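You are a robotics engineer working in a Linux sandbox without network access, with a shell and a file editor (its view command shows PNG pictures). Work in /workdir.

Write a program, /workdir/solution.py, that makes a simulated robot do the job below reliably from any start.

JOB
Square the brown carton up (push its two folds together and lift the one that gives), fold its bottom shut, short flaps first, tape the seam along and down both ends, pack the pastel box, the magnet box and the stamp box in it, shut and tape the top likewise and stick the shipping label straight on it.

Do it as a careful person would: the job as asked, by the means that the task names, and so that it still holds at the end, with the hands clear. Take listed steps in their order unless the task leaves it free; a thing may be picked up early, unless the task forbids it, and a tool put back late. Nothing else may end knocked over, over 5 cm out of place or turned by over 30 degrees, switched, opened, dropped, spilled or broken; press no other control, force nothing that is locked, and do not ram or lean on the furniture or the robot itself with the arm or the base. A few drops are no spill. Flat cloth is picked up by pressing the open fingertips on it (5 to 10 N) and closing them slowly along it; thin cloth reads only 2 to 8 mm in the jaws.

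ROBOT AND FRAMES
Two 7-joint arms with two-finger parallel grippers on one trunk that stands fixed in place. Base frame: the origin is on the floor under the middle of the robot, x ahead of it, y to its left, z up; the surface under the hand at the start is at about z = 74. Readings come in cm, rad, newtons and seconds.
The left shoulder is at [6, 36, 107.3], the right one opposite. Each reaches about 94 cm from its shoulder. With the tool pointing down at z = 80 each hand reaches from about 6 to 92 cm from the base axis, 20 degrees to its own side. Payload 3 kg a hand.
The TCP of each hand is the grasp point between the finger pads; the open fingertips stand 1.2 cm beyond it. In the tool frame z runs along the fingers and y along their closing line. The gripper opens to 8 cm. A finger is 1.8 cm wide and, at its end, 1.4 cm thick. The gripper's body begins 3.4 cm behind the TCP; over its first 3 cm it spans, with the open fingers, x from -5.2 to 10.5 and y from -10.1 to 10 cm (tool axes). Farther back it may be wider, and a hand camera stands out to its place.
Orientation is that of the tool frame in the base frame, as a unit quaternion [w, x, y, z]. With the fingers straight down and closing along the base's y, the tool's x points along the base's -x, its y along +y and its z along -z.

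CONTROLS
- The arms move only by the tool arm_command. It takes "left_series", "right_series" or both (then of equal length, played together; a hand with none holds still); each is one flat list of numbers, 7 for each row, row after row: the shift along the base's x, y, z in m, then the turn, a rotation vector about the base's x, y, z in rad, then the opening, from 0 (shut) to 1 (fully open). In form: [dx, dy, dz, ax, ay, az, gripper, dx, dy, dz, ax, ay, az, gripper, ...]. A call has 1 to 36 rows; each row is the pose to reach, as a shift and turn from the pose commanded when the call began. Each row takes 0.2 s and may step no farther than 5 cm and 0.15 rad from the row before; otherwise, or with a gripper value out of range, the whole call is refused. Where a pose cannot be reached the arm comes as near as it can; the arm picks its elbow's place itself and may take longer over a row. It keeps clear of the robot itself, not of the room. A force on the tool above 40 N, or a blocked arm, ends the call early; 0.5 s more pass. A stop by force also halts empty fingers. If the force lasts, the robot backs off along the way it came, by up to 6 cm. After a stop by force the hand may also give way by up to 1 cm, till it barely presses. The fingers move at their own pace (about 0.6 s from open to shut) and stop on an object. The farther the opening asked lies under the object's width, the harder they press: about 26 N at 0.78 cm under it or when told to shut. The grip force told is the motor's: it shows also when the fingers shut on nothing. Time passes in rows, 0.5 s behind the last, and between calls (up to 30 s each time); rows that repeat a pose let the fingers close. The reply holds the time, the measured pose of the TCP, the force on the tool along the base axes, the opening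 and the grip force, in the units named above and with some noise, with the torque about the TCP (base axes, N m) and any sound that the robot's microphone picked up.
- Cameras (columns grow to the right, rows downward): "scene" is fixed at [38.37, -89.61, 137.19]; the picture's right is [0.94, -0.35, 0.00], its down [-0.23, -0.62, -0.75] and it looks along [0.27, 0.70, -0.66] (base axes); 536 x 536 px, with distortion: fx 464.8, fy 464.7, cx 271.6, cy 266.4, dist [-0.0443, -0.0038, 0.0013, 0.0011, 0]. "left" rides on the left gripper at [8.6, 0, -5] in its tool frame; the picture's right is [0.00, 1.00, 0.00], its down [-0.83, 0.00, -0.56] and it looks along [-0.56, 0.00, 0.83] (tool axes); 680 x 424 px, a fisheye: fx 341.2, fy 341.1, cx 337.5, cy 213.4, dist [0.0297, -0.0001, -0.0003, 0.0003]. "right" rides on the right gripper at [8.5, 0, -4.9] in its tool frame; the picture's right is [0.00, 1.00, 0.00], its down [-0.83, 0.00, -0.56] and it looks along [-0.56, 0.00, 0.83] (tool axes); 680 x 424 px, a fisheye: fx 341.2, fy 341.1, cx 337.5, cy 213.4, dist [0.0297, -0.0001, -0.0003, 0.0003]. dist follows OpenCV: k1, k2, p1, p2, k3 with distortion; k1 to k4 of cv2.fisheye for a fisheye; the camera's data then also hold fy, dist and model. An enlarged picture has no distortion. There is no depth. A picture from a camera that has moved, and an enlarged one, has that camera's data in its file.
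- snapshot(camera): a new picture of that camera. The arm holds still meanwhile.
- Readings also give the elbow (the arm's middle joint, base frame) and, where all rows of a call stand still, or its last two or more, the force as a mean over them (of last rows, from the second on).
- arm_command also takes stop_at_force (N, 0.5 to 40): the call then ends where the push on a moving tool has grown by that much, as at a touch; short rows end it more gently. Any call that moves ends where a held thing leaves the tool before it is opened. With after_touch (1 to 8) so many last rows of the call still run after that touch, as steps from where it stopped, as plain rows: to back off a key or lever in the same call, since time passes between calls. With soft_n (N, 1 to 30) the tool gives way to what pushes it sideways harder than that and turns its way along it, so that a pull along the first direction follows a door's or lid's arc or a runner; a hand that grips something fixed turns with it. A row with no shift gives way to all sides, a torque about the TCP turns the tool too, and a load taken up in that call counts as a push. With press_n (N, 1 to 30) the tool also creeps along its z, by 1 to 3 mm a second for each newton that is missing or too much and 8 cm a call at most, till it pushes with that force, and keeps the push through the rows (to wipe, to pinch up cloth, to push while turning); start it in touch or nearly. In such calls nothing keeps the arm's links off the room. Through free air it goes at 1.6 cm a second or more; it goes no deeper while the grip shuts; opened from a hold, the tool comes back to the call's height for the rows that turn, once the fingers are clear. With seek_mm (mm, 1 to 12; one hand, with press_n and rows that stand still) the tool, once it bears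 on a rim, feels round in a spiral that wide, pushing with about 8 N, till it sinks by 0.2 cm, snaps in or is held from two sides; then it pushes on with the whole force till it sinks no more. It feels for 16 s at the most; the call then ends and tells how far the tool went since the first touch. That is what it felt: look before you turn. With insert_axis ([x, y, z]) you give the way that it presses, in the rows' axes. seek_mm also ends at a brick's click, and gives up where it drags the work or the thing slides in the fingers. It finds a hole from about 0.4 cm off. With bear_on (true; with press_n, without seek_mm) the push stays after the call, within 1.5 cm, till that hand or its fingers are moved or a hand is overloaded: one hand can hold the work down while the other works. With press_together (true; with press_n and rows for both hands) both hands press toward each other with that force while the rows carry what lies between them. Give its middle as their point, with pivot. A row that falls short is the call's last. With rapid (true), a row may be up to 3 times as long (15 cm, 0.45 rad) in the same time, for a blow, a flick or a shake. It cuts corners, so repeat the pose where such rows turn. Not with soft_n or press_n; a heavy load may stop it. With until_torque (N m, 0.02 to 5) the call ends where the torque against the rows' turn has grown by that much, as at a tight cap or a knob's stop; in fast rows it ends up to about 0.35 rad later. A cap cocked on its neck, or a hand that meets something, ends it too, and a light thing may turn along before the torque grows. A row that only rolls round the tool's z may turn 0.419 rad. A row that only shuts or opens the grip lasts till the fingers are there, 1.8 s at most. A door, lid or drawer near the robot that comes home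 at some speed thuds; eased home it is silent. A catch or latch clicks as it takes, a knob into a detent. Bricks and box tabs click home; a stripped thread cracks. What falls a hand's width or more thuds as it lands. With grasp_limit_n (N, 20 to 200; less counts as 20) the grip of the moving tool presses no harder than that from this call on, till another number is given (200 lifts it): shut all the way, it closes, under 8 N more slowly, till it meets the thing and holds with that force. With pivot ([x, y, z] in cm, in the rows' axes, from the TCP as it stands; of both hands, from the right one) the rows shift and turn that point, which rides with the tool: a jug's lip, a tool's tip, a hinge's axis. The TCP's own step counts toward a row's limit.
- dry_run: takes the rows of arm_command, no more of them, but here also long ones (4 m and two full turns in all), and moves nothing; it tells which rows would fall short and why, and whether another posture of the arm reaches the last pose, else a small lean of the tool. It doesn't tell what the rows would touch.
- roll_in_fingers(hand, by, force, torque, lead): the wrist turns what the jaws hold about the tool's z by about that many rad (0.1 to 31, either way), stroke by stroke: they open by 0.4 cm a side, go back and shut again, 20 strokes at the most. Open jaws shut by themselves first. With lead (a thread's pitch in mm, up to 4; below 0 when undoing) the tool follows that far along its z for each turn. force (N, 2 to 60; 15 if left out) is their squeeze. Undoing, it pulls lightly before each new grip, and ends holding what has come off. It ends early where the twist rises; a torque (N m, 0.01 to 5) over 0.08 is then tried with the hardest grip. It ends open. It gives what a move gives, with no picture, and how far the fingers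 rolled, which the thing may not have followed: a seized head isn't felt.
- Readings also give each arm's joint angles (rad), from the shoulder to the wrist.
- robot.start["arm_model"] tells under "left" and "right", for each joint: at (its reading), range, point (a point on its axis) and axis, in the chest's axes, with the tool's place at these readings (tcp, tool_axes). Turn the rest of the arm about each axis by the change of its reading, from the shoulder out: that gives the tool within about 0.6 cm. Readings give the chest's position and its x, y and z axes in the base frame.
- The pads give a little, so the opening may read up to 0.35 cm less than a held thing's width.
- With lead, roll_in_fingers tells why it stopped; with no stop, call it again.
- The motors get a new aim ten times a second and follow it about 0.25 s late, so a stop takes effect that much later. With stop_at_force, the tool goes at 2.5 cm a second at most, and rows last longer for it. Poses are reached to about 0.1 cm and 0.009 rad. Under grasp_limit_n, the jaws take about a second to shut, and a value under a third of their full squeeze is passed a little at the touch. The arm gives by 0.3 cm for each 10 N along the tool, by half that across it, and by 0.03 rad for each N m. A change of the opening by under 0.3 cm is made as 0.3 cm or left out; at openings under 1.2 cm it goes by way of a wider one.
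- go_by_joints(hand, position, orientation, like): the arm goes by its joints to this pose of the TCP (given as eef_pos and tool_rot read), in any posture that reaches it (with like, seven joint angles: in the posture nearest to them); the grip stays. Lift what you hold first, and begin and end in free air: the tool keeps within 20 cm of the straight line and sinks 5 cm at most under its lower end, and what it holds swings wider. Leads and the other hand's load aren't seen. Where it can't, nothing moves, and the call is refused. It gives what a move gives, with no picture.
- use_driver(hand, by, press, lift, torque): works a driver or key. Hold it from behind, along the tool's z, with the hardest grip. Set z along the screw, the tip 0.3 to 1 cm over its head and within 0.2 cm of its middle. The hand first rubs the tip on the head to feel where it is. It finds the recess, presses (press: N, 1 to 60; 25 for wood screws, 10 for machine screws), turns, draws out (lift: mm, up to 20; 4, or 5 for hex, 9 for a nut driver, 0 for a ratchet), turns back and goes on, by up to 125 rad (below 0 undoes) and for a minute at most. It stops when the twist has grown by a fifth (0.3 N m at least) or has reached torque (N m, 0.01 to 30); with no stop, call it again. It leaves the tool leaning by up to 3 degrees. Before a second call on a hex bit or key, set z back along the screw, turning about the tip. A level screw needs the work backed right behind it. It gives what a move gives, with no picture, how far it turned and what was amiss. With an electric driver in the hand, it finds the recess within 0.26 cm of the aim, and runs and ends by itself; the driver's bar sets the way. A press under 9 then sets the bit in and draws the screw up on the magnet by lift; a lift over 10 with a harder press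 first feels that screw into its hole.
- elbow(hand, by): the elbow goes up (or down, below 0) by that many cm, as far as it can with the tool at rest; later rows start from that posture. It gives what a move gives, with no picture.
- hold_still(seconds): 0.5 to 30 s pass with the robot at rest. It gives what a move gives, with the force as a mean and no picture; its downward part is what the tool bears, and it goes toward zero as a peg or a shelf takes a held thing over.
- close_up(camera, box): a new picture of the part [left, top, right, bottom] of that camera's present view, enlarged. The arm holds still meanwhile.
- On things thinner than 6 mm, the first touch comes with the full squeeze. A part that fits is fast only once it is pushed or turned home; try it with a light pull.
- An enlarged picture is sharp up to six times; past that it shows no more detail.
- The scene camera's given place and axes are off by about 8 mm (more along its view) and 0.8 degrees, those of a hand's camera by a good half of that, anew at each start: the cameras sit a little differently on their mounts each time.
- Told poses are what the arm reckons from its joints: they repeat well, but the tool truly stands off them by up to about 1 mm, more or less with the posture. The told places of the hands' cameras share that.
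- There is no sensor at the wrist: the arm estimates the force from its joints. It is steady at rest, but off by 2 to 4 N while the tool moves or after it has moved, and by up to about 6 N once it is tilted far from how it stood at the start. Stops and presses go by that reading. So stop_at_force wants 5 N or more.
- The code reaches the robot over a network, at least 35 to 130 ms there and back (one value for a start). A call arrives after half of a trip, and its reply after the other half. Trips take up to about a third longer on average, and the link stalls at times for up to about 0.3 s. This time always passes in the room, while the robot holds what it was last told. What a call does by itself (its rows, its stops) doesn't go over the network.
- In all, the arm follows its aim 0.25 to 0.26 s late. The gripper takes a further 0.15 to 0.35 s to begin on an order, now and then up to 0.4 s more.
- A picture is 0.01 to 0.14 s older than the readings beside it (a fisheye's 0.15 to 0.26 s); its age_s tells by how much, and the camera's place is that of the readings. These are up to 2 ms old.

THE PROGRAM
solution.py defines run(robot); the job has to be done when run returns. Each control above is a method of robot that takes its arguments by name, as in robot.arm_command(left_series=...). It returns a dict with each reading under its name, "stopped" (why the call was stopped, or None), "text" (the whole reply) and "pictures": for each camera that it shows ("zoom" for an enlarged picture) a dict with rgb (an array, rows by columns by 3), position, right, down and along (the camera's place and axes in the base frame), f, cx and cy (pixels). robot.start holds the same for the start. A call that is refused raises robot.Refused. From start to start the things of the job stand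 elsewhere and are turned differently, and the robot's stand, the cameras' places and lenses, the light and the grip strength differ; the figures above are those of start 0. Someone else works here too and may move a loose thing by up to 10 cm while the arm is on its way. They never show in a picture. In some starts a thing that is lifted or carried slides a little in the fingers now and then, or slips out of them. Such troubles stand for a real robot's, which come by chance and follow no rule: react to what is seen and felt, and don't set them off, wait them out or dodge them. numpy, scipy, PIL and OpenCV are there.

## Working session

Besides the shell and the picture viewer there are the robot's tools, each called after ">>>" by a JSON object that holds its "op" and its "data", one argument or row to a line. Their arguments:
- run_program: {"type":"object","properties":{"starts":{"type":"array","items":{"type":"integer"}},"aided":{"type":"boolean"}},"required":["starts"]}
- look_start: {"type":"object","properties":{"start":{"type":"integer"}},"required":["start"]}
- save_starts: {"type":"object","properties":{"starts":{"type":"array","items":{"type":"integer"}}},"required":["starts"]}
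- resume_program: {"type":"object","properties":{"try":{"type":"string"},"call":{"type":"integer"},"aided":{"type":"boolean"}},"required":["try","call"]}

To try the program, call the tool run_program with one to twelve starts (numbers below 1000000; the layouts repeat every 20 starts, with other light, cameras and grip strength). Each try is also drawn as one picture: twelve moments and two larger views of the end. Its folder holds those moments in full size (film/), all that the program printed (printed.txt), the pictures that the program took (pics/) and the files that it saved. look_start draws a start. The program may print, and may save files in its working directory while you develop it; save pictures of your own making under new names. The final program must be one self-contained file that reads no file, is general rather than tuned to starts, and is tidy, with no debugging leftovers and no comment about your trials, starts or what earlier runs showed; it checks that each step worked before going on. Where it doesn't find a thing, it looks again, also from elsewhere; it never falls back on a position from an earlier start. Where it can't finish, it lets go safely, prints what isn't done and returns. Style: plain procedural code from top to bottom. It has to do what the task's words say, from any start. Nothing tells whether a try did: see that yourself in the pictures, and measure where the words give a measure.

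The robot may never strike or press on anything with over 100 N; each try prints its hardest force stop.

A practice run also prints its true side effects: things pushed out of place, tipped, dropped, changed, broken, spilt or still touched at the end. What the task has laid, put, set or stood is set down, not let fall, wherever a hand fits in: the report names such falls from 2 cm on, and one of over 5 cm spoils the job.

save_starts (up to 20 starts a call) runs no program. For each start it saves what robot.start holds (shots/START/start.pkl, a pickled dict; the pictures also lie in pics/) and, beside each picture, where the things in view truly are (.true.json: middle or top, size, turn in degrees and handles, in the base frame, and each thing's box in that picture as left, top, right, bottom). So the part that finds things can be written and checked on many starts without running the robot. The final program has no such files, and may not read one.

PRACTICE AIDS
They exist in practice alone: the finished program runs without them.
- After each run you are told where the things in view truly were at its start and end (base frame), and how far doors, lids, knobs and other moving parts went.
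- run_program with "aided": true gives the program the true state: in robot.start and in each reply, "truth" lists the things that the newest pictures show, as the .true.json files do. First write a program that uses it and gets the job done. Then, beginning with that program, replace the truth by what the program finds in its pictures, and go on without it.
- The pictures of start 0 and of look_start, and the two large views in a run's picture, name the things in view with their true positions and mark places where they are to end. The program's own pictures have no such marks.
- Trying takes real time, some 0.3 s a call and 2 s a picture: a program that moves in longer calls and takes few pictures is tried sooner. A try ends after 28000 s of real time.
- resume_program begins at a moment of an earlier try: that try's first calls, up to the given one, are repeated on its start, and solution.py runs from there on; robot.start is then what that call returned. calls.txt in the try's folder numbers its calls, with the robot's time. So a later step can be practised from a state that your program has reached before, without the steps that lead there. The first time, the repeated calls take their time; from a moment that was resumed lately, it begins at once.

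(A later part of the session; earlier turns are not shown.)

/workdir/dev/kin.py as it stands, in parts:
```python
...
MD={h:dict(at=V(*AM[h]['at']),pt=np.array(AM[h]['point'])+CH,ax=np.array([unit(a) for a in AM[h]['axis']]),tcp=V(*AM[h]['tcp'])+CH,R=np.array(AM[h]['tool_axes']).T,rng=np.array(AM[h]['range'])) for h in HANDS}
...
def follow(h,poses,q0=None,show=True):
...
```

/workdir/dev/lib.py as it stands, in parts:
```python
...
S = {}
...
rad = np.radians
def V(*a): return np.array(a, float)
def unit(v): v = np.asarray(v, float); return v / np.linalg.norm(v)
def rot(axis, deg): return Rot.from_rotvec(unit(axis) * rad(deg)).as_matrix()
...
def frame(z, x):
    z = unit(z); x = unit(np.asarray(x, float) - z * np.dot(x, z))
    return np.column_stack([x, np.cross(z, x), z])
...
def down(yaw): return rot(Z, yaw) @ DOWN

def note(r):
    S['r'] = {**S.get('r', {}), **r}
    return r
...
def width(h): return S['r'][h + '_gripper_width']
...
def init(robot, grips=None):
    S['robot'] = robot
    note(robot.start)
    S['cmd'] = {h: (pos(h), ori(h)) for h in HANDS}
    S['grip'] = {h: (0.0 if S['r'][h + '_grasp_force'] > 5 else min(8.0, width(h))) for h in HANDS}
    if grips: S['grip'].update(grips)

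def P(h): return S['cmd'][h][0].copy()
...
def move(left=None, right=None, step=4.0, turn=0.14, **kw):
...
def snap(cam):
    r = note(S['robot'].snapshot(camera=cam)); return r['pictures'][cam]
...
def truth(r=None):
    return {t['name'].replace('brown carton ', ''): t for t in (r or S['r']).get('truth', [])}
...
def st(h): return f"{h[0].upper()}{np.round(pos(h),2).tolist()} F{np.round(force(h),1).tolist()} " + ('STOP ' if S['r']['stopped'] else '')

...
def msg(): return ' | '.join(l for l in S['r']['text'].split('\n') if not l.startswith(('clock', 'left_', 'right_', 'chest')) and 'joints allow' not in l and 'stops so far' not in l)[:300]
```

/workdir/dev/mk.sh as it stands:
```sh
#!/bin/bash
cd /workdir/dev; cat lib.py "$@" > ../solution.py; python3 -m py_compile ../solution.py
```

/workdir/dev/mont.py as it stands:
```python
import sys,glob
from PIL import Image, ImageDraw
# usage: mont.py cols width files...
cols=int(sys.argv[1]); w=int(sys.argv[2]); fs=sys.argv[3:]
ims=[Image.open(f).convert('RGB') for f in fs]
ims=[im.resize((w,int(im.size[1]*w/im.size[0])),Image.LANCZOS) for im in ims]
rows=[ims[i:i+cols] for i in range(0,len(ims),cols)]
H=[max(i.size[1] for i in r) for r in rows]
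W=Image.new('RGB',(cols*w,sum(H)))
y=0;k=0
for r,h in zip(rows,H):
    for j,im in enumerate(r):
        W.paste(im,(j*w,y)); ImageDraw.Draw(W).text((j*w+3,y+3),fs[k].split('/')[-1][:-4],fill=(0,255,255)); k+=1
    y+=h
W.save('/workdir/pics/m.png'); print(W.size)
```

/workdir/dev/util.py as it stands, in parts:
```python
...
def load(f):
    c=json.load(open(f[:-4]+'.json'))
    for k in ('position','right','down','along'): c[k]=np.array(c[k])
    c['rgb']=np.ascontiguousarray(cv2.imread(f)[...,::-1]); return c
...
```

View /workdir/start0/pics/000_scene.png

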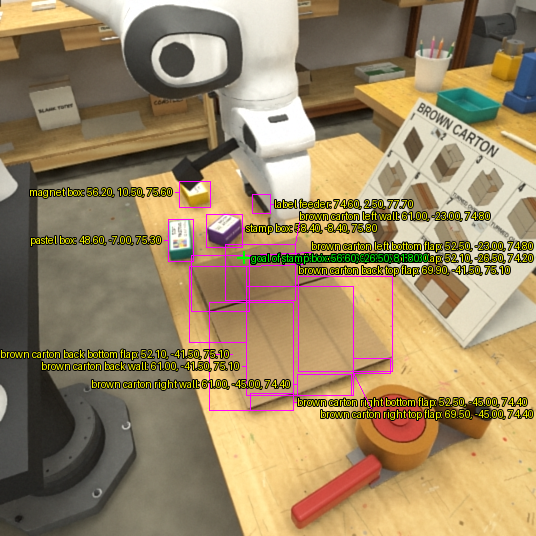

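```bash
cd /workdir; ls runs/015_start12 runs/015_start12/pics runs/004_start0/pics runs/003_start0/pics runs/002_start0/pics runs/005_start0/pics pics; cat runs/015_start12/calls.txt | cut -c1-150; python3 - <<'E'
import json,glob
print(json.dumps(json.load(open(sorted(glob.glob('/workdir/shots/12/pics/*scene.true.json'))[0])))[:5000])
E
```

```text
pics:
all_scene.png
m.png

runs/002_start0/pics:
000_left.json
000_left.png
000_right.json
000_right.png
000_scene.json
000_scene.png
001_zoom.json
001_zoom.png
002_zoom.json
002_zoom.png
003_zoom.json
003_zoom.png
004_zoom.json
004_zoom.png
005_zoom.json
005_zoom.png
006_zoom.json
006_zoom.png

runs/003_start0/pics:
000_left.json
000_left.png
000_right.json
000_right.png
000_scene.json
000_scene.png
002_zoom.json
002_zoom.png
006_zoom.json
006_zoom.png
008_zoom.json
008_zoom.png
010_zoom.json
010_zoom.png
014_zoom.json
014_zoom.png
015_zoom.json
015_zoom.png

runs/004_start0/pics:
000_left.json
000_left.png
000_right.json
000_right.png
000_scene.json
000_scene.png
013_scene.json
013_scene.png

runs/005_start0/pics:
000_left.json
000_left.png
000_right.json
000_right.png
000_scene.json
000_scene.png
004_zoom.json
004_zoom.png
006_zoom.json
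006_zoom.png
010_zoom.json
010_zoom.png

runs/015_start12:
calls.txt
film
film.png
pics
printed.txt
solution.py

runs/015_start12/pics:
046_scene.json
046_scene.png
059_scene.json
059_scene.png
061_scene.json
061_scene.png
1 4.0 s arm_command
2 6.0 s arm_command
3 8.0 s arm_command
4 9.1 s arm_command
5 9.2 s snapshot
6 11.5 s arm_command
7 17.9 s arm_command
8 19.6 s arm_command
9 21.4 s arm_command
10 23.2 s arm_command
11 24.8 s arm_command
12 26.0 s arm_command
13 29.4 s arm_command
14 29.5 s snapshot
15 34.5 s arm_command
16 35.7 s arm_command
17 39.0 s arm_command
18 40.0 s arm_command
19 42.0 s arm_command
20 43.2 s arm_command
21 44.6 s arm_command
22 46.0 s arm_command
23 47.4 s arm_command
24 48.9 s arm_command
25 49.0 s snapshot
26 51.2 s arm_command
27 52.5 s arm_command
28 54.5 s arm_command
29 57.9 s arm_command
30 59.1 s arm_command
31 60.1 s arm_command
32 60.2 s snapshot
33 63.9 s arm_command
34 65.1 s arm_command
35 66.2 s arm_command
36 67.2 s arm_command
37 68.2 s arm_command
38 69.2 s arm_command
39 70.2 s arm_command
40 71.3 s arm_command
41 72.3 s arm_command
42 73.3 s arm_command
43 73.4 s snapshot
44 75.5 s arm_command
45 75.6 s snapshot
46 86.2 s hold_still
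{"time_s": 0.0, "things": [{"name": "brown carton", "centre": [45.3, -21.1, 74.2], "size": [22.0, 10.1, 0.4], "yaw": -91.0, "tilt": 0, "foot_top_z": [74.0, 74.3]}, {"name": "pastel box", "centre": [35.9, 8.7, 75.3], "size": [11.0, 4.8, 2.6], "yaw": -77.0, "tilt": 0, "foot_top_z": [74.0, 76.6], "box": [156, 244, 166, 261]}, {"name": "brown carton inside", "top": [40.8, -21.0, 81.8], "size": [20.8, 13.8], "yaw": -91.0}, {"name": "magnet box", "centre": [46.0, -1.3, 75.6], "size": [8.2, 5.0, 3.2], "yaw": 80.0, "tilt": 0, "foot_top_z": [74.0, 77.2], "box": [185, 240, 216, 266]}, {"name": "stamp box", "centre": [59.0, -2.4, 75.8], "size": [6.6, 4.6, 3.6], "yaw": 85.0, "tilt": 0, "foot_top_z": [74.0, 77.6], "box": [222, 210, 252, 239]}, {"name": "shipping label", "centre": [51.2, 12.8, 81.5], "size": [7.6, 11.4, 0.0], "yaw": -90.0, "tilt": 0, "foot_top_z": [81.4, 81.6]}, {"name": "brown carton back top flap", "centre": [53.8, -36.3, 75.1], "handles": [[56.8, -36.3, 75.1]], "moves": "turns", "axis": [0.02, 1.0, 0.0], "pivot": [50.0, -36.2, 75.1], "now": 0.0, "shut_open": [90.0, 0.0], "box": [277, 274, 363, 340]}, {"name": "brown carton back wall", "centre": [44.9, -36.1, 75.1], "moves": "turns", "axis": [-1.0, 0.02, 0.0], "pivot": [44.7, -47.1, 74.9], "now": 178.0, "shut_open": [90.0, 0.0], "box": [246, 289, 343, 368]}, {"name": "carton leaflet", "centre": [76.6, -24.3, 87.3], "size": [42.0, 19.3, 26.5], "yaw": -90.0, "tilt": 0, "foot_top_z": [74.0, 100.5], "box": [260, 113, 437, 298]}, {"name": "brown carton right wall", "centre": [44.9, -39.6, 74.4], "moves": "turns", "axis": [-1.0, 0.02, 0.0], "pivot": [45.0, -32.1, 74.3], "now": 2.0, "shut_open": [90.0, 0.0], "box": [314, 343, 342, 368]}, {"name": "brown carton front top flap", "centre": [54.1, -21.3, 74.2], "handles": [[57.1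, -21.3, 74.2]], "moves": "turns", "axis": [-0.02, -1.0, 0.0], "pivot": [50.3, -21.2, 74.2], "now": 0.0, "shut_open": [90.0, 0.0], "box": [257, 245, 296, 289]}, {"name": "brown carton left top flap", "centre": [53.8, -17.8, 74.8], "handles": [[56.8, -17.8, 74.8]], "moves": "turns", "axis": [0.02, 1.0, -0.03], "pivot": [50.0, -17.7, 74.8], "now": 0.0, "shut_open": [90.0, 0.0], "box": [235, 245, 295, 289]}, {"name": "label feeder", "centre": [53.8, 12.8, 77.7], "size": [12.0, 11.8, 7.5], "yaw": -90.0, "tilt": 0, "foot_top_z": [74.0, 81.5]}, {"name": "brown carton left wall", "centre": [45.3, -17.6, 74.8], "moves": "turns", "axis": [-1.0, 0.02, 0.0], "pivot": [45.2, -25.1, 74.9], "now": 2.0, "shut_open": [90.0, 0.0], "box": [207, 259, 275, 311]}, {"name": "brown carton back bottom flap", "centre": [36.1, -35.9, 75.1], "handles": [[33.0, -39.4, 75.1]], "moves": "turns", "axis": [-0.02, -1.0, 0.0], "pivot": [39.9, -36.0, 75.1], "now": 0.0, "shut_open": [90.0, 0.0], "box": [224, 312, 313, 387]}, {"name": "brown carton right bottom flap", "centre": [36.4, -39.4, 74.4], "handles": [[33.5, -37.0, 74.4]], "moves": "turns", "axis": [0.02, 1.0, -0.03], "pivot": [40.2, -39.5, 74.4], "now": -0.0, "shut_open": [90.0, 0.0], "box": [246, 350, 313, 387]}]}
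```

```bash
cd /workdir; python3 dev/mont.py 3 520 runs/003_start0/pics/00[268]_zoom.png runs/003_start0/pics/01*_zoom.png
```

```text
(1560, 1040)
```

View /workdir/pics/m.png

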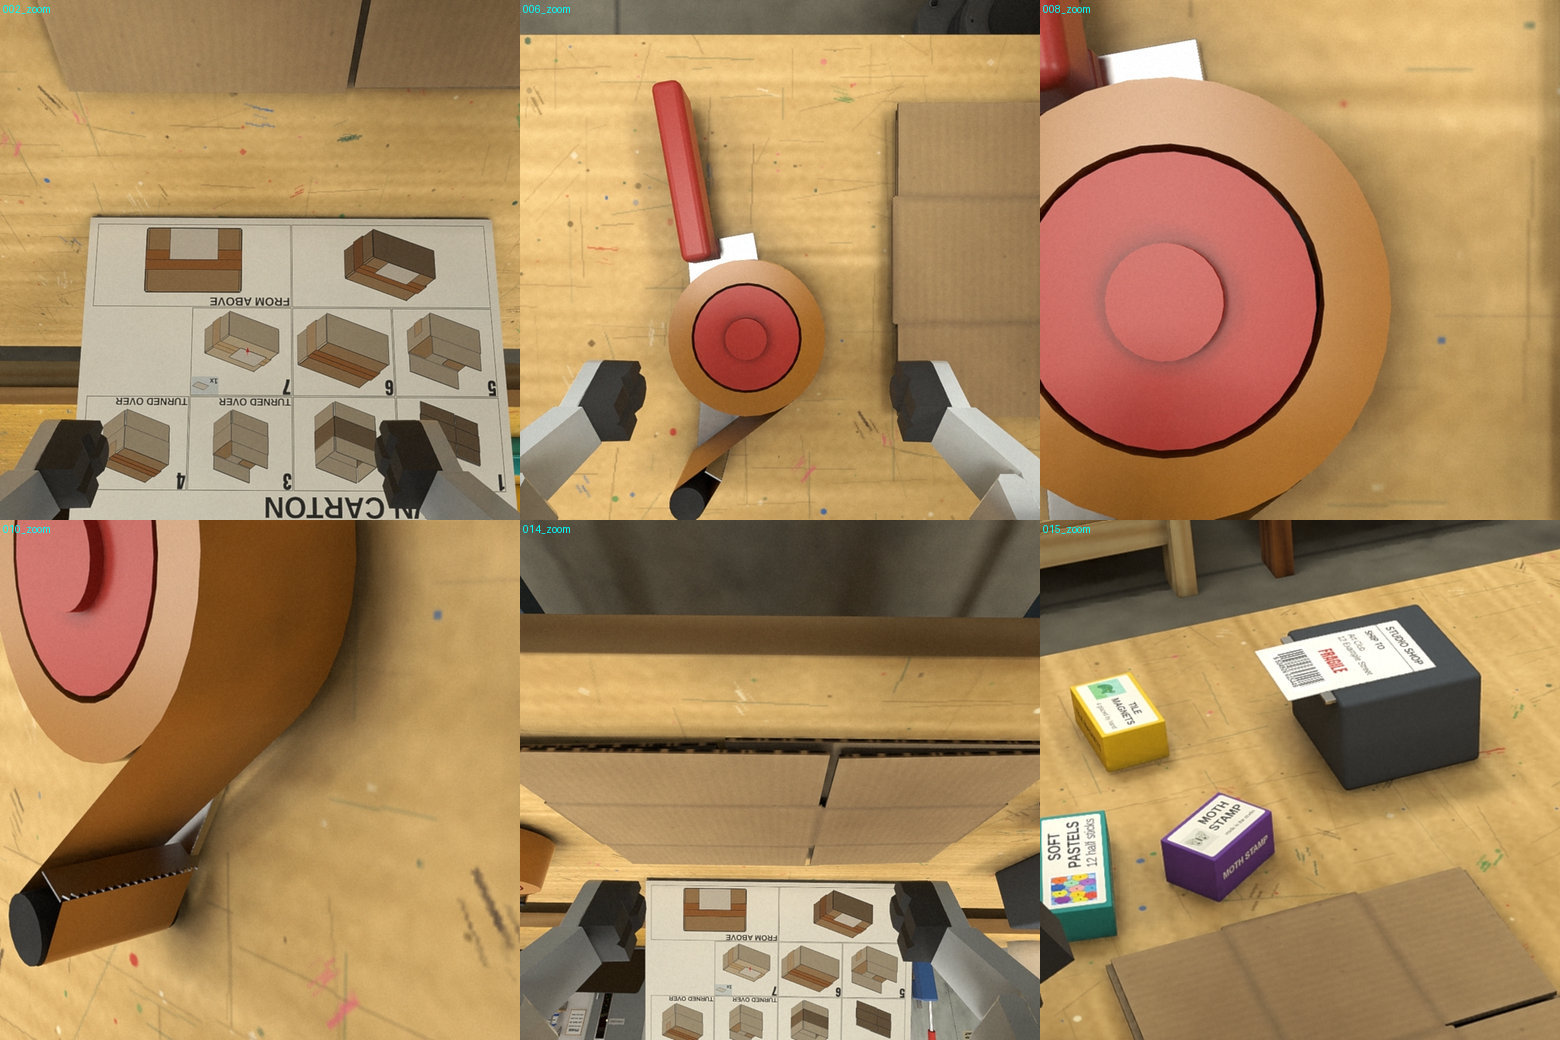

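```bash
cd /workdir; ls runs/0{07,08,09,10,11,12,13,14}_start12/pics | grep -v json | tr '\n' ' '; cat runs/014_start12/calls.txt | tail -12
```

```text
runs/007_start12/pics: 000_left.png 000_right.png 000_scene.png 002_scene.png 012_scene.png  runs/008_start12/pics: 000_left.png 000_right.png 000_scene.png 006_scene.png 016_scene.png  runs/009_start12/pics: 020_scene.png  runs/010_start12/pics: 000_left.png 000_right.png 000_scene.png 002_zoom.png 004_zoom.png 008_right.png 012_scene.png  runs/011_start12/pics: 021_scene.png 029_scene.png  runs/012_start12/pics: 020_scene.png  runs/013_start12/pics: 021_scene.png 027_scene.png  runs/014_start12/pics: 036_scene.png 041_scene.png 18 40.0 s arm_command
19 42.0 s arm_command
20 43.2 s arm_command
21 44.6 s arm_command
22 46.0 s arm_command
23 47.4 s arm_command
24 48.9 s arm_command
25 49.0 s snapshot
26 51.2 s arm_command
27 52.5 s arm_command
28 54.2 s arm_command
29 54.4 s snapshot
```

```bash
cd /workdir; python3 dev/mont.py 3 520 runs/010_start12/pics/00[24]_zoom.png runs/015_start12/pics/059_scene.png
```

```text
(1560, 520)
```

View /workdir/pics/m.png

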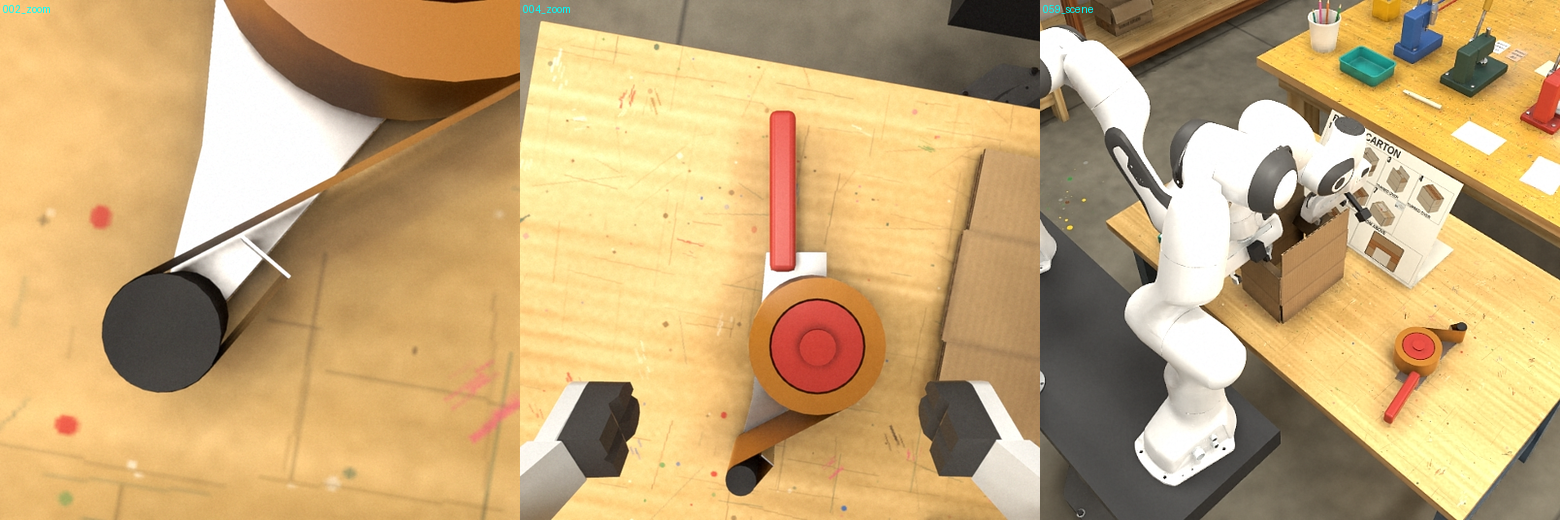

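```bash
cd /workdir/dev; cat >> lib.py <<'E'
def true_box():
    T = truth()
    c = (V(*T['brown carton']['centre']) + V(*T['back wall']['centre'])) / 2
    u = V(*T['left wall']['centre']) - V(*T['right wall']['centre']); u[2] = 0; u = unit(u) * np.sign(u[0])
    return c, u, np.cross(Z, u)
def fl(tag=''):
    T = truth(); s = tag + ' '
    try:
        c, u, v = true_box(); s += f"c{np.round(c,1).tolist()} y{np.degrees(np.arctan2(u[1],u[0])):.0f} th{T['right wall']['now']:.0f} "
    except Exception as e: s += 'nopose '
    for e in ('bottom', 'top'):
        s += e[0] + ':' + ','.join(f"{T[k]['now']:.0f}" if k in T else '?' for k in [f'{w} {e} flap' for w in ('left', 'right', 'front', 'back')]) + ' '
    print(s)
E
cat > e9.py <<'E'
TABLE=74.0
def run(robot):
    init(robot,{'left':8,'right':8})
    snap('scene'); fl('start'); print({k:v for k,v in truth().items() if k in('left bottom flap','front bottom flap')})
    c,u,v=true_box(); rim=91.6; c[2]=rim
    Rb=np.column_stack([u,v,Z])
    RL=Rb@down(-90); RR=Rb@down(90)
    def at(s,d,h): return c+u*s*(11-d)-v*s*4.3+Z*(h+1.2)
    move(left=[(at(-1,0.3,10),RL,8),(at(-1,0.3,2.5),)],right=[(at(1,0.3,10),RR,8),(at(1,0.3,2.5),)]); fl(st('left')+st('right')+msg())
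    for h in [0,-1.5,-3.2]:
        move(left=[(at(-1,0.3,h),)],right=[(at(1,0.3,h),)],step=1); fl(f'{h} '+st('left')+st('right')+msg())
    for w in [5,3,2.2,1.6]:
        move(left=[(None,None,w)],right=[(None,None,w)],grasp_limit_n=20); fl(f"{w} {width('left')} {width('right')} {S['r']['left_grasp_force']} "+st('left')+st('right'))
    snap('scene')
    move(left=[(None,None,8)],right=[(None,None,8)]); fl()
    move(left=[(P('left')+Z*14,)],right=[(P('right')+Z*14,)],step=2); snap('scene'); fl()
    note(robot.hold_still(seconds=10)); fl()
E
./mk.sh e9.py
```

```text
(no output)
```

>>> {"op": "resume_program", "data": {
  "try": "runs/015_start12",
  "call": 46,
  "aided": true
}}

```text
start 12: the program ran to its end; ended at 116 s after 14 calls; force stops 0; side effects: none; picture: runs/016_start12/film.png
truly, at the start (base frame, cm): brown carton middle [45.3, -21.1, 74.2], turned -91.0 degrees; pastel box middle [35.9, 8.7, 75.3], turned -77.0 degrees; brown carton inside top [40.8, -21.0, 81.8], turned -91.0 degrees; magnet box middle [46.0, -1.3, 75.6], turned 80.0 degrees; stamp box middle [59.0, -2.4, 75.8], turned 85.0 degrees; shipping label middle [51.2, 12.8, 81.5], turned -90.0 degrees; brown carton back top flap middle [53.8, -36.3, 75.1], turned to 0.0 degrees (shut 90.0, open 0.0); brown carton back wall middle [44.9, -36.1, 75.1], turned to 178.0 degrees (shut 90.0, open 0.0); carton leaflet middle [76.6, -24.3, 87.3], turned -90.0 degrees; brown carton right wall middle [44.9, -39.6, 74.4], turned to 2.0 degrees (shut 90.0, open 0.0); brown carton front top flap middle [54.1, -21.3, 74.2], turned to 0.0 degrees (shut 90.0, open 0.0); brown carton left top flap middle [53.8, -17.8, 74.8], turned to 0.0 degrees (shut 90.0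, open 0.0); label feeder middle [53.8, 12.8, 77.7], turned -90.0 degrees; brown carton left wall middle [45.3, -17.6, 74.8], turned to 2.0 degrees (shut 90.0, open 0.0); brown carton back bottom flap middle [36.1, -35.9, 75.1], turned to 0.0 degrees (shut 90.0, open 0.0); brown carton right bottom flap middle [36.4, -39.4, 74.4], turned to -0.0 degrees (shut 90.0, open 0.0)
truly, at the end (base frame, cm): brown carton middle [47.6, -29.6, 86.6], turned -2.0 degrees; brown carton inside top [47.8, -21.9, 91.1], turned -2.0 degrees; magnet box middle [46.0, -1.3, 75.6], turned 80.0 degrees; stamp box middle [59.0, -2.4, 75.8], turned 85.0 degrees; brown carton left bottom flap middle [40.5, -21.7, 91.7], turned to 85.1 degrees (shut 90.0, open 0.0); brown carton right bottom flap middle [55.2, -22.2, 91.4], turned to 88.8 degrees (shut 90.0, open 0.0); brown carton front bottom flap middle [47.6, -29.5, 95.5], turned to 1.0 degrees (shut 90.0, open 0.0); brown carton back bottom flap middle [48.2, -14.2, 95.5], turned to -1.5 degrees (shut 90.0, open 0.0); brown carton left wall middle [36.7, -21.6, 86.6], turned to 89.7 degrees (shut 90.0, open 0.0); brown carton right wall middle [59.1, -22.3, 86.6], turned to 89.7 degrees (shut 90.0, open 0.0); brown carton back wall middle [48.2, -14.3, 86.6], turned to 90.3 degrees (shut 90.0, open 0.0); brown carton left top flap middle [36.7, -21.6, 78.2], turned to 0.0 degrees (shut 90.0, open 0.0); brown carton right top flap middle [59.1, -22.3, 78.2], turned to 0.0 degrees (shut 90.0, open 0.0); carton leaflet middle [76.6, -24.3, 87.3], turned -90.0 degrees; brown carton front top flap middle [47.6, -29.6, 77.8], turned to 0.4 degrees (shut 90.0, open 0.0); brown carton back top flap middle [48.2, -14.3, 77.8], turned to 1.4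 degrees (shut 90.0, open 0.0)
truly, parts that move: brown carton back top flap turns from 90 (shut) to 0 (open) degrees: 0 at the start, -0.7 to 1.5 on the way, 1.4 at the end; brown carton back wall turns from 90 (shut) to 0 (open) degrees: 178 at the start, 90.2 to 178 on the way, 90.3 at the end; brown carton right wall turns from 90 (shut) to 0 (open) degrees: 2 at the start, 2 to 89.8 on the way, 89.7 at the end; brown carton front top flap turns from 90 (shut) to 0 (open) degrees: 0 at the start, 0 to 1.7 on the way, 0.4 at the end; brown carton left top flap turns from 90 (shut) to 0 (open) degrees: 0 at the start, 0 to 0 on the way, 0 at the end; brown carton left wall turns from 90 (shut) to 0 (open) degrees: 2 at the start, 2 to 89.8 on the way, 89.7 at the end; brown carton back bottom flap turns from 90 (shut) to 0 (open) degrees: 0 at the start, -4.5 to 0.2 on the way, -1.5 at the end; brown carton right bottom flap turns from 90 (shut) to 0 (open) degrees: -0 at the start, -0 to 156.7 on the way, 88.8 at the end
start c[47.8, -22.2, 86.6] y-1 th88 b:73,73,-1,-2 t:0,0,0,? 
{'left bottom flap': {'name': 'brown carton left bottom flap', 'centre': [40.2, -22.2, 92.4], 'handles': [[43.2, -19.9, 93.3]], 'moves': 'turns', 'axis': [0.05, 1.0, 0.0], 'pivot': [36.6, -22.0, 91.3], 'now': 72.8, 'shut_open': [90.0, 0.0]}, 'front bottom flap': {'name': 'brown carton front bottom flap', 'centre': [47.4, -30.0, 95.5], 'handles': [[43.8, -30.0, 98.5]], 'moves': 'turns', 'axis': [-1.0, 0.02, 0.0], 'pivot': [47.4, -29.9, 91.7], 'now': -1.4, 'shut_open': [90.0, 0.0]}}
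L[35.62, -20.17, 103.68] F[-0.4, -0.1, 1.6] R[59.89, -24.4, 103.56] F[-0.6, 1.4, -0.6] left hand out of reach, approached as far as the arm can: row 1 (row 1: the arm would meet the other arm; short by 0.6 cm and 0.035 rad) c[47.8, -22.2, 86.6] y-1 th88 b:73,73,-1,-2 t:0,0,0,? 
0 L[37.04, -17.72, 92.84] F[-1.3, -0.8, 2.2] R[58.37, -26.71, 92.8] F[-1.2, 0.5, 1.2]  c[47.8, -22.2, 86.6] y-2 th90 b:90,90,-1,-2 t:0,0,0,1 
-1.5 L[37.08, -17.71, 91.46] F[-2.2, -0.5, 5.5] R[58.39, -26.66, 91.33] F[-1.1, 0.6, 1.8]  c[47.7, -22.1, 86.6] y-3 th89 b:108,108,-1,-4 t:0,0,0,1 
-3.2 L[37.18, -17.87, 90.65] F[-1.2, -0.5, 21.2] R[58.45, -26.7, 90.33] F[-3.1, 0.2, 18.8]  c[47.8, -22.1, 86.6] y-3 th89 b:116,120,0,-4 t:0,0,0,1 
5 5.12 5.14 1.1 L[37.17, -17.87, 90.62] F[-1.1, -1.4, 20.2] R[58.43, -26.71, 90.32] F[-2.6, -0.1, 17.8]  c[47.8, -22.1, 86.6] y-3 th89 b:127,131,0,-4 t:0,0,0,1 
3 3.06 3.06 1.6 L[37.24, -17.88, 90.6] F[0.3, -0.6, 20.1] R[58.44, -26.69, 90.32] F[-2.9, -0.4, 18.0]  c[47.8, -22.1, 86.6] y-3 th89 b:138,145,0,-4 t:0,0,0,1 
2.2 2.27 2.29 2.3 L[37.24, -17.87, 90.57] F[0.0, -0.4, 19.7] R[58.41, -26.67, 90.3] F[-3.1, 0.1, 18.1]  c[47.8, -22.1, 86.6] y-2 th89 b:145,151,1,-4 t:0,0,0,2 
1.6 1.74 1.76 2.2 L[37.24, -17.88, 90.59] F[0.0, -0.3, 19.2] R[58.41, -26.68, 90.29] F[-3.1, -0.9, 17.7]  c[47.8, -22.1, 86.6] y-2 th89 b:150,157,1,-4 t:0,0,0,1 
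 c[47.8, -22.0, 86.6] y-3 th89 b:113,117,1,-2 t:0,0,0,? 
 c[47.9, -22.0, 86.6] y-2 th90 b:85,89,1,-2 t:0,0,0,? 
 c[47.9, -22.0, 86.6] y-2 th90 b:85,89,1,-2 t:0,0,0,?
```

```bash
cd /workdir/dev; cat > e10.py <<'E'
TABLE=74.0
def run(robot):
    init(robot,{'left':8,'right':8})
    snap('scene'); fl('start')
    c,u,v=true_box(); rim=91.7; c[2]=rim
    Rb=np.column_stack([u,v,Z])
    RL=Rb@rot(X,-30)@down(-90); RR=Rb@rot(X,30)@down(90)
    def tip(s,a,r,gap=0):
        R=RL if s>0 else RR
        a=rad(a)
        n=v*s*np.cos(a)+Z*np.sin(a)
        q=c+v*s*7.67+r*(-v*s*np.sin(a)+Z*np.cos(a))+n*(0.18+gap)
        side=np.sign(R[:,0]@n)
        return q-R[:,2]*1.2+R[:,0]*0.92*side,R,8
    l=tip(1,0,6,2); r=tip(-1,0,6,2)
    move(left=[(l[0]+Z*6+v*3,RL,8),l],right=[(r[0]+Z*6-v*3,RR,8),r]); fl(st('left')+st('right')+msg())
    for a in [10,25,45,65,80,90,97,104]:
        rr=6-1.2*min(a,90)/90
        move(left=[tip(1,a,rr)],right=[tip(-1,a,rr)],step=1); fl(f'{a} '+st('left')+st('right')+msg())
    snap('scene')
    move(left=[(P('left')+Z*10+v*6,)],right=[(P('right')+Z*10-v*6,)],step=2); snap('scene'); fl()
    note(robot.hold_still(seconds=10)); fl()
E
./mk.sh e10.py; tail -3 ../runs/016_start12/calls.txt
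```

```text
58 105.3 s arm_command
59 105.4 s snapshot
60 116.0 s hold_still
```

>>> {"op": "resume_program", "data": {
  "try": "runs/016_start12",
  "call": 60,
  "aided": true
}}

```text
start 12: the program ran to its end; ended at 139 s after 14 calls; force stops 0; side effects: none; picture: runs/017_start12/film.png
truly, at the start (base frame, cm): brown carton middle [45.3, -21.1, 74.2], turned -91.0 degrees; pastel box middle [35.9, 8.7, 75.3], turned -77.0 degrees; brown carton inside top [40.8, -21.0, 81.8], turned -91.0 degrees; magnet box middle [46.0, -1.3, 75.6], turned 80.0 degrees; stamp box middle [59.0, -2.4, 75.8], turned 85.0 degrees; shipping label middle [51.2, 12.8, 81.5], turned -90.0 degrees; brown carton back top flap middle [53.8, -36.3, 75.1], turned to 0.0 degrees (shut 90.0, open 0.0); brown carton back wall middle [44.9, -36.1, 75.1], turned to 178.0 degrees (shut 90.0, open 0.0); carton leaflet middle [76.6, -24.3, 87.3], turned -90.0 degrees; brown carton right wall middle [44.9, -39.6, 74.4], turned to 2.0 degrees (shut 90.0, open 0.0); brown carton front top flap middle [54.1, -21.3, 74.2], turned to 0.0 degrees (shut 90.0, open 0.0); brown carton left top flap middle [53.8, -17.8, 74.8], turned to 0.0 degrees (shut 90.0, open 0.0); label feeder middle [53.8, 12.8, 77.7], turned -90.0 degrees; brown carton left wall middle [45.3, -17.6, 74.8], turned to 2.0 degrees (shut 90.0, open 0.0); brown carton back bottom flap middle [36.1, -35.9, 75.1], turned to 0.0 degrees (shut 90.0, open 0.0); brown carton right bottom flap middle [36.4, -39.4, 74.4], turned to -0.0 degrees (shut 90.0, open 0.0)
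truly, at the end (base frame, cm): brown carton middle [47.5, -29.8, 86.6], turned -2.0 degrees; pastel box middle [35.9, 8.7, 75.3], turned -77.0 degrees; brown carton inside top [47.7, -22.1, 91.1], turned -2.0 degrees; magnet box middle [46.0, -1.3, 75.6], turned 80.0 degrees; stamp box middle [59.0, -2.4, 75.8], turned 85.0 degrees; shipping label middle [51.2, 12.8, 81.5], turned -90.0 degrees; brown carton front bottom flap middle [47.6, -26.9, 94.3], turned to 48.2 degrees (shut 90.0, open 0.0); brown carton back bottom flap middle [48.1, -17.2, 94.3], turned to 47.5 degrees (shut 90.0, open 0.0); brown carton left bottom flap middle [40.5, -21.9, 91.5], turned to 87.5 degrees (shut 90.0, open 0.0); brown carton back wall middle [48.2, -14.4, 86.6], turned to 90.9 degrees (shut 90.0, open 0.0); brown carton right bottom flap middle [55.2, -22.3, 91.4], turned to 88.8 degrees (shut 90.0, open 0.0); brown carton right wall middle [59.0, -22.4, 86.6], turned to 89.1 degrees (shut 90.0, open 0.0); brown carton left wall middle [36.6, -21.8, 86.6], turned to 89.1 degrees (shut 90.0, open 0.0); brown carton front top flap middle [47.5, -29.7, 77.8], turned to 2.0 degrees (shut 90.0, open 0.0); brown carton back top flap middle [48.2, -14.5, 77.8], turned to 1.4 degrees (shut 90.0, open 0.0); brown carton right top flap middle [59.0, -22.5, 78.2], turned to 0.0 degrees (shut 90.0, open 0.0)
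truly, parts that move: brown carton back top flap turns from 90 (shut) to 0 (open) degrees: 0 at the start, 0 to 1.9 on the way, 1.4 at the end; brown carton back wall turns from 90 (shut) to 0 (open) degrees: 178 at the start, 90.3 to 178 on the way, 90.9 at the end; brown carton right wall turns from 90 (shut) to 0 (open) degrees: 2 at the start, 2 to 89.7 on the way, 89.1 at the end; brown carton front top flap turns from 90 (shut) to 0 (open) degrees: 0 at the start, 0 to 2 on the way, 2 at the end; brown carton left top flap turns from 90 (shut) to 0 (open) degrees: 0 at the start, 0 to 0 on the way, 0 at the end; brown carton left wall turns from 90 (shut) to 0 (open) degrees: 2 at the start, 2 to 89.7 on the way, 89.1 at the end; brown carton back bottom flap turns from 90 (shut) to 0 (open) degrees: 0 at the start, -4.3 to 90.8 on the way, 47.5 at the end; brown carton right bottom flap turns from 90 (shut) to 0 (open) degrees: -0 at the start, -0 to 156.7 on the way, 88.8 at the end
start c[47.9, -22.0, 86.6] y-2 th90 b:85,89,1,-2 t:0,0,0,? 
L[48.26, -10.75, 98.23] F[0.6, 1.1, -1.6] R[47.54, -33.12, 98.31] F[-0.6, -0.5, 0.1]  c[47.9, -22.0, 86.6] y-2 th90 b:85,89,1,-2 t:0,0,0,1 
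10 L[48.2, -13.67, 98.1] F[1.1, 5.9, -0.3] R[47.66, -30.23, 98.07] F[-0.2, -4.9, 1.7]  c[47.8, -22.0, 86.6] y-2 th89 b:85,89,10,9 t:0,0,0,1 
25 L[48.17, -15.0, 97.63] F[0.4, 8.2, 1.7] R[47.74, -28.89, 97.59] F[0.0, -7.2, 3.0]  c[47.8, -22.0, 86.6] y-2 th89 b:85,89,24,23 t:0,0,0,1 
45 L[48.11, -16.6, 96.64] F[-1.4, 3.6, 6.8] R[47.81, -27.37, 96.52] F[0.4, -2.6, 6.5]  c[47.8, -22.0, 86.6] y-2 th89 b:87,89,43,42 t:0,0,1,1 
65 L[48.02, -18.92, 95.75] F[-0.4, 8.2, 1.4] R[47.85, -24.92, 95.7] F[-2.2, -7.4, 3.8]  c[47.8, -22.0, 86.6] y-2 th89 b:88,89,63,63 t:0,0,1,2 
80 L[47.99, -19.47, 94.64] F[1.0, -0.4, 5.0] R[47.85, -24.45, 94.35] F[-1.2, 2.1, 7.3]  c[47.8, -22.0, 86.6] y-2 th89 b:89,89,79,76 t:0,0,1,2 
90 L[47.95, -19.46, 93.78] F[2.0, -3.1, 4.9] R[47.85, -24.47, 93.53] F[-0.8, 3.2, 5.8]  c[47.8, -22.0, 86.6] y-2 th89 b:90,90,88,86 t:0,0,2,2 
97 L[47.95, -19.51, 93.35] F[1.2, -2.2, 7.6] R[47.84, -24.49, 93.33] F[-1.5, 1.6, 15.8]  c[47.8, -22.0, 86.6] y-2 th89 b:91,91,90,90 t:0,0,2,1 
104 L[47.95, -19.5, 93.28] F[0.6, -4.2, 16.4] R[47.85, -24.48, 93.25] F[-6.8, 3.8, 32.9]  c[47.8, -22.0, 86.6] y-2 th89 b:100,98,91,91 t:0,0,2,1 
 c[47.8, -22.1, 86.6] y-2 th89 b:88,89,48,48 t:?,0,2,1 
 c[47.8, -22.1, 86.6] y-2 th89 b:88,89,48,48 t:?,0,2,1
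```

```bash
cd /workdir/dev; cat > k2.py <<'E'
from kin import *
print(MD['right']['rng'].T)
def gun(c,beta,s,h,psi,gx=-4.5):
    Rb=rot(Z,beta)
    R=Rb@rot(Y,-psi)@frame(Y,Z)
    return c+Rb@V(s,0,h)-R@V(-(14.1-gx),-3.3,0),R
for c,beta in [(V(48,-22,91.9),0),(V(48,-22,84.9),0),(V(46,-16,84.9),0),(V(46,-16,84.9),20),(V(65,-20,84.9),0)]:
    print(c,beta)
    W=[(V(44,-62,100),down(10))]+[gun(c,beta,*a) for a in [(12.6,-4,0),(12.6,1.25,0),(0,1.25,20),(-12.6,1.25,50),(-12.6,-5,50),(-12.6,-5,35)]]
    follow('right',W)
E
python3 k2.py; python3 - <<'E'
import json,glob
for s in range(20):
    T={}
    for f in glob.glob(f'/workdir/shots/{s}/pics/*.true.json'):
        for t in json.load(open(f))['things']: T[t['name']]=t
    g=lambda k:(T[k]['centre'][:2],T[k].get('yaw')) if k in T else None
    gun=[k for k in T if 'gun' in k]
    print(s,'C',g('brown carton'),'card',g('carton leaflet'),'gun',g(gun[0])[0] if gun else None,'P',g('pastel box'),'M',g('magnet box'),'S',g('stamp box'),'L',g('shipping label'))
E
```

```text
[[-2.86234 -1.72788 -2.86234  0.10472 -2.86234 -0.57596 -3.64774]
 [ 2.86234  1.72788  2.86234  3.03687  2.86234  3.12414  2.07694]]
[ 48.  -22.   91.9] 0
r [ 44. -62. 100.] q [-0.22 -0.18 -0.38  2.46 -0.09  0.85 -0.71] err 0.0 margin 0.58 wrist [ 36. -58. 121.] elbow [  7. -39. 140.]
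r [ 64. -22. 106.] q [-0.04  0.37 -0.1   1.98  1.5   1.69  0.78] err 0.0 margin 0.67 wrist [ 58. -43. 113.] elbow [ 25. -38. 134.]
r [ 64. -22. 112.] q [-0.04  0.28 -0.1   1.98  1.5   1.69  0.88] err 0.0 margin 1.06 wrist [ 57. -43. 117.] elbow [ 23. -38. 135.]
r [ 45. -22. 112.] q [-0.07 -0.24 -0.13  2.61  1.41  1.68  0.41] err 0.0 margin 0.43 wrist [ 39. -43. 118.] elbow [  6. -37. 140.]
r [ 23. -22. 108.] q [-0.55 -1.17 -0.05  3.04  1.21  2.02  0.06] err 18.6 margin 0.00 wrist [ 17. -44. 124.] elbow [-16. -23. 127.]
r [ 23. -22. 101.] q [-0.63 -0.75  0.18  3.04  1.21  1.94 -0.35] err 15.5 margin 0.00 wrist [ 23. -44. 117.] elbow [ -6. -26. 136.]
r [ 27. -22. 104.] q [-0.65 -0.62  0.29  3.04  1.31  1.94 -0.07] err 5.6 margin 0.00 wrist [ 25. -43. 114.] elbow [ -2. -27. 138.]
[ 48.  -22.   84.9] 0
r [ 44. -62. 100.] q [-0.22 -0.18 -0.38  2.46 -0.09  0.85 -0.71] err 0.0 margin 0.58 wrist [ 36. -58. 121.] elbow [  7. -39. 140.]
r [ 64. -22. 100.] q [-0.07  0.5  -0.06  1.97  1.49  1.67  0.67] err 0.0 margin 0.66 wrist [ 58. -43. 106.] elbow [ 28. -38. 131.]
r [ 64. -22. 105.] q [-0.07  0.4  -0.06  1.98  1.49  1.68  0.76] err 0.0 margin 1.05 wrist [ 58. -43. 111.] elbow [ 26. -38. 133.]
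r [ 45. -22. 105.] q [-0.1  -0.06 -0.09  2.61  1.41  1.67  0.24] err 0.0 margin 0.43 wrist [ 40. -43. 112.] elbow [ 12. -37. 139.]
r [ 23. -22. 101.] q [-0.43 -0.71 -0.07  3.04  1.14  1.79 -0.33] err 16.9 margin 0.00 wrist [ 23. -45. 116.] elbow [ -7. -31. 137.]
r [ 23. -22.  94.] q [-0.4  -0.17 -0.    3.04  1.18  1.64 -0.72] err 8.4 margin 0.00 wrist [ 25. -44. 105.] elbow [  8. -37. 140.]
r [ 27. -22.  97.] q [-0.38 -0.22  0.04  3.04  1.25  1.67 -0.34] err 2.2 margin 0.00 wrist [ 26. -43. 106.] elbow [  7. -36. 140.]
[ 46.  -16.   84.9] 0
r [ 44. -62. 100.] q [-0.22 -0.18 -0.38  2.46 -0.09  0.85 -0.71] err 0.0 margin 0.58 wrist [ 36. -58. 121.] elbow [  7. -39. 140.]
r [ 62. -16. 100.] q [-0.    0.44 -0.01  2.06  1.56  1.58  0.64] err 0.0 margin 0.65 wrist [ 57. -37. 107.] elbow [ 27. -36. 132.]
r [ 62. -16. 105.] q [-0.01  0.34 -0.01  2.07  1.56  1.58  0.73] err 0.0 margin 0.96 wrist [ 56. -37. 111.] elbow [ 24. -36. 134.]
r [ 43. -16. 105.] q [-0.01 -0.13 -0.01  2.69  1.55  1.58  0.23] err 0.0 margin 0.34 wrist [ 38. -37. 112.] elbow [ 10. -36. 140.]
r [ 21. -16. 101.] q [-0.29 -1.73 -0.12  3.04  1.46  1.78  0.66] err 38.6 margin 0.00 wrist [  8. -39. 128.] elbow [-25. -28. 110.]
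r [ 21. -16.  94.] q [-1.14 -1.73 -0.35  3.04  1.29  2.44  0.71] err 45.1 margin 0.00 wrist [  1. -41. 127.] elbow [-10.  -8. 110.]
r [ 25. -16.  97.] q [-0.66 -1.11  1.48  3.04  2.6   2.44  0.22] err 29.2 margin 0.00 wrist [ 23. -24. 106.] elbow [-11. -12. 122.]
[ 46.  -16.   84.9] 20
r [ 44. -62. 100.] q [-0.22 -0.18 -0.38  2.46 -0.09  0.85 -0.71] err 0.0 margin 0.58 wrist [ 36. -58. 121.] elbow [  7. -39. 140.]
r [ 61. -11. 100.] q [0.04 0.6  0.04 1.8  1.35 1.74 0.73] err 0.0 margin 0.65 wrist [ 63. -32. 106.] elbow [ 31. -35. 129.]
r [ 61. -11. 105.] q [0.03 0.5  0.04 1.82 1.36 1.76 0.8 ] err 0.0 margin 1.22 wrist [ 62. -32. 111.] elbow [ 28. -35. 131.]
r [ 43. -17. 105.] q [-0.04  0.06 -0.01  2.45  1.24  1.81  0.24] err 0.0 margin 0.59 wrist [ 45. -38. 112.] elbow [ 16. -37. 138.]
r [ 23. -24. 101.] q [-0.23 -0.3  -0.18  2.99  0.86  1.83 -0.5 ] err 0.0 margin 0.05 wrist [ 27. -45. 109.] elbow [  4. -37. 140.]
r [ 23. -24.  94.] q [-0.19 -0.01 -0.16  2.94  0.88  1.7  -0.71] err 0.0 margin 0.10 wrist [ 29. -44. 103.] elbow [ 14. -39. 139.]
r [ 27. -23.  97.] q [-0.16 -0.05 -0.12  2.87  0.97  1.75 -0.34] err 0.0 margin 0.17 wrist [ 32. -43. 106.] elbow [ 12. -38. 139.]
[ 65.  -20.   84.9] 0
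r [ 44. -62. 100.] q [-0.22 -0.18 -0.38  2.46 -0.09  0.85 -0.71] err 0.0 margin 0.58 wrist [ 36. -58. 121.] elbow [  7. -39. 140.]
r [ 81. -20. 100.] q [-0.11  0.98  0.08  1.16  1.48  1.6   1.  ] err 0.0 margin 0.69 wrist [ 73. -41. 104.] elbow [ 37. -39. 118.]
r [ 81. -20. 105.] q [-0.12  0.9   0.09  1.18  1.48  1.6   1.06] err 0.0 margin 0.83 wrist [ 73. -41. 109.] elbow [ 36. -39. 121.]
r [ 62. -20. 105.] q [-0.19  0.34  0.1   2.07  1.48  1.61  0.38] err 0.0 margin 0.97 wrist [ 56. -41. 111.] elbow [ 24. -39. 134.]
r [ 40. -20. 101.] q [-0.23 -0.06  0.08  2.74  1.43  1.64 -0.42] err 0.0 margin 0.30 wrist [ 36. -41. 109.] elbow [ 12. -37. 139.]
r [ 40. -20.  94.] q [-0.23  0.16  0.08  2.69  1.42  1.6  -0.58] err 0.0 margin 0.35 wrist [ 38. -41. 103.] elbow [ 19. -38. 137.]
r [ 44. -20.  97.] q [-0.22  0.15  0.09  2.59  1.44  1.61 -0.21] err 0.0 margin 0.44 wrist [ 41. -41. 105.] elbow [ 19. -38. 137.]
0 C ([61.0, -26.5], -90.0) card None gun None P ([48.6, -7.0], 79.0) M ([56.2, 10.5], -86.0) S ([58.4, -8.4], 36.0) L ([72.0, 2.5], -90.0)
1 C ([68.6, -13.9], -77.0) card None gun [62.9, -50.6] P ([55.9, 23.8], -50.0) M ([55.1, 3.6], 3.0) S ([64.9, 4.0], -136.0) L ([71.9, 20.2], -59.0)
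2 C ([66.5, -19.9], -98.0) card None gun [67.9, -55.6] P ([56.4, 0.9], -178.0) M ([54.5, 11.5], 116.0) S ([80.7, -0.2], 51.0) L ([78.7, 15.3], -106.0)
3 C ([46.0, -14.9], -78.0) card None gun None P ([57.1, 16.8], 81.0) M ([59.1, 1.0], 179.0) S ([70.8, -4.2], 145.0) L ([69.0, 11.2], -93.0)
4 C ([50.3, -26.0], -95.0) card None gun None P ([39.7, 5.7], 102.0) M ([49.2, 4.9], 59.0) S ([53.9, -6.0], -112.0) L ([66.7, 3.5], -85.0)
5 C ([44.4, -17.1], -86.0) card ([83.0, -25.0], -88.0) gun [47.9, -50.6] P ([47.3, 29.1], -138.0) M ([33.0, 13.7], 149.0) S ([47.8, 6.9], 152.0) L ([60.6, 16.4], -102.0)
6 C ([45.4, -12.0], -110.0) card None gun None P ([35.2, 10.2], -95.0) M ([46.0, 6.9], -137.0) S ([68.7, 3.5], -47.0) L ([59.5, 16.7], -89.0)
7 C ([57.1, -17.6], -83.0) card None gun None P ([62.3, -0.2], -12.0) M ([58.1, 22.9], 68.0) S ([50.0, 12.1], -159.0) L ([73.7, 6.7], -95.0)
8 C ([66.4, -23.8], -80.0) card None gun None P ([49.0, -0.8], -114.0) M ([82.3, -2.8], -77.0) S ([66.1, -5.0], -25.0) L ([68.6, 13.4], -100.0)
9 C ([48.6, -16.7], -102.0) card ([79.9, -29.4], -99.0) gun None P ([40.9, 2.9], 172.0) M ([41.7, 13.3], 80.0) S ([52.5, 6.2], -83.0) L ([63.8, 10.7], -97.0)
10 C ([58.3, -29.0], -91.0) card None gun None P ([49.4, 5.3], 70.0) M ([69.8, -8.0], -27.0) S ([51.1, -11.0], -20.0) L ([64.3, 4.0], -84.0)
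11 C ([44.5, -14.1], -85.0) card ([76.4, -29.4], -87.0) gun [47.9, -50.6] P ([34.7, 15.0], -73.0) M ([44.2, 8.7], -115.0) S ([67.4, 9.9], 20.0) L ([54.9, 23.4], -70.0)
12 C ([45.3, -21.1], -91.0) card ([76.6, -24.3], -90.0) gun None P ([35.9, 8.7], -77.0) M ([46.0, -1.3], 80.0) S ([59.0, -2.4], 85.0) L ([51.2, 12.8], -90.0)
13 C ([72.3, -10.7], -87.0) card None gun None P ([53.5, 16.7], -91.0) M ([62.1, 5.8], -101.0) S ([66.2, 17.4], 73.0) L ([80.3, 14.7], -61.0)
14 C None card None gun [62.9, -65.6] P ([48.2, -6.4], 127.0) M ([49.4, 10.3], -50.0) S ([66.1, -4.4], -118.0) L ([78.3, 1.8], -121.0)
15 C ([54.5, -10.6], -96.0) card None gun [52.9, -50.6] P ([48.1, 6.3], 16.0) M ([45.4, 15.9], 89.0) S ([36.0, 3.7], 16.0) L ([66.5, 16.9], -75.0)
16 C ([42.2, -21.8], -7.0) card None gun [47.9, -55.6] P ([36.4, 0.9], -51.0) M ([47.5, 17.6], 38.0) S ([50.7, 4.5], -24.0) L ([60.1, 10.9], -96.0)
17 C ([61.3, -25.1], -91.0) card None gun None P ([60.7, 10.0], -90.0) M ([57.4, -4.8], 146.0) S ([67.8, -2.8], -30.0) L ([69.3, 10.1], -79.0)
18 C ([51.7, -7.2], -95.0) card ([90.6, -14.0], -104.0) gun None P ([47.6, 14.7], -78.0) M ([58.6, 22.7], 5.0) S ([68.0, 6.3], 104.0) L ([72.7, 21.8], -55.0)
19 C ([58.3, -21.7], -52.0) card None gun [62.9, -60.6] P ([58.0, 13.3], -16.0) M ([53.3, -1.8], 17.0) S ([80.0, -11.6], 124.0) L ([77.4, 8.8], -97.0)
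```

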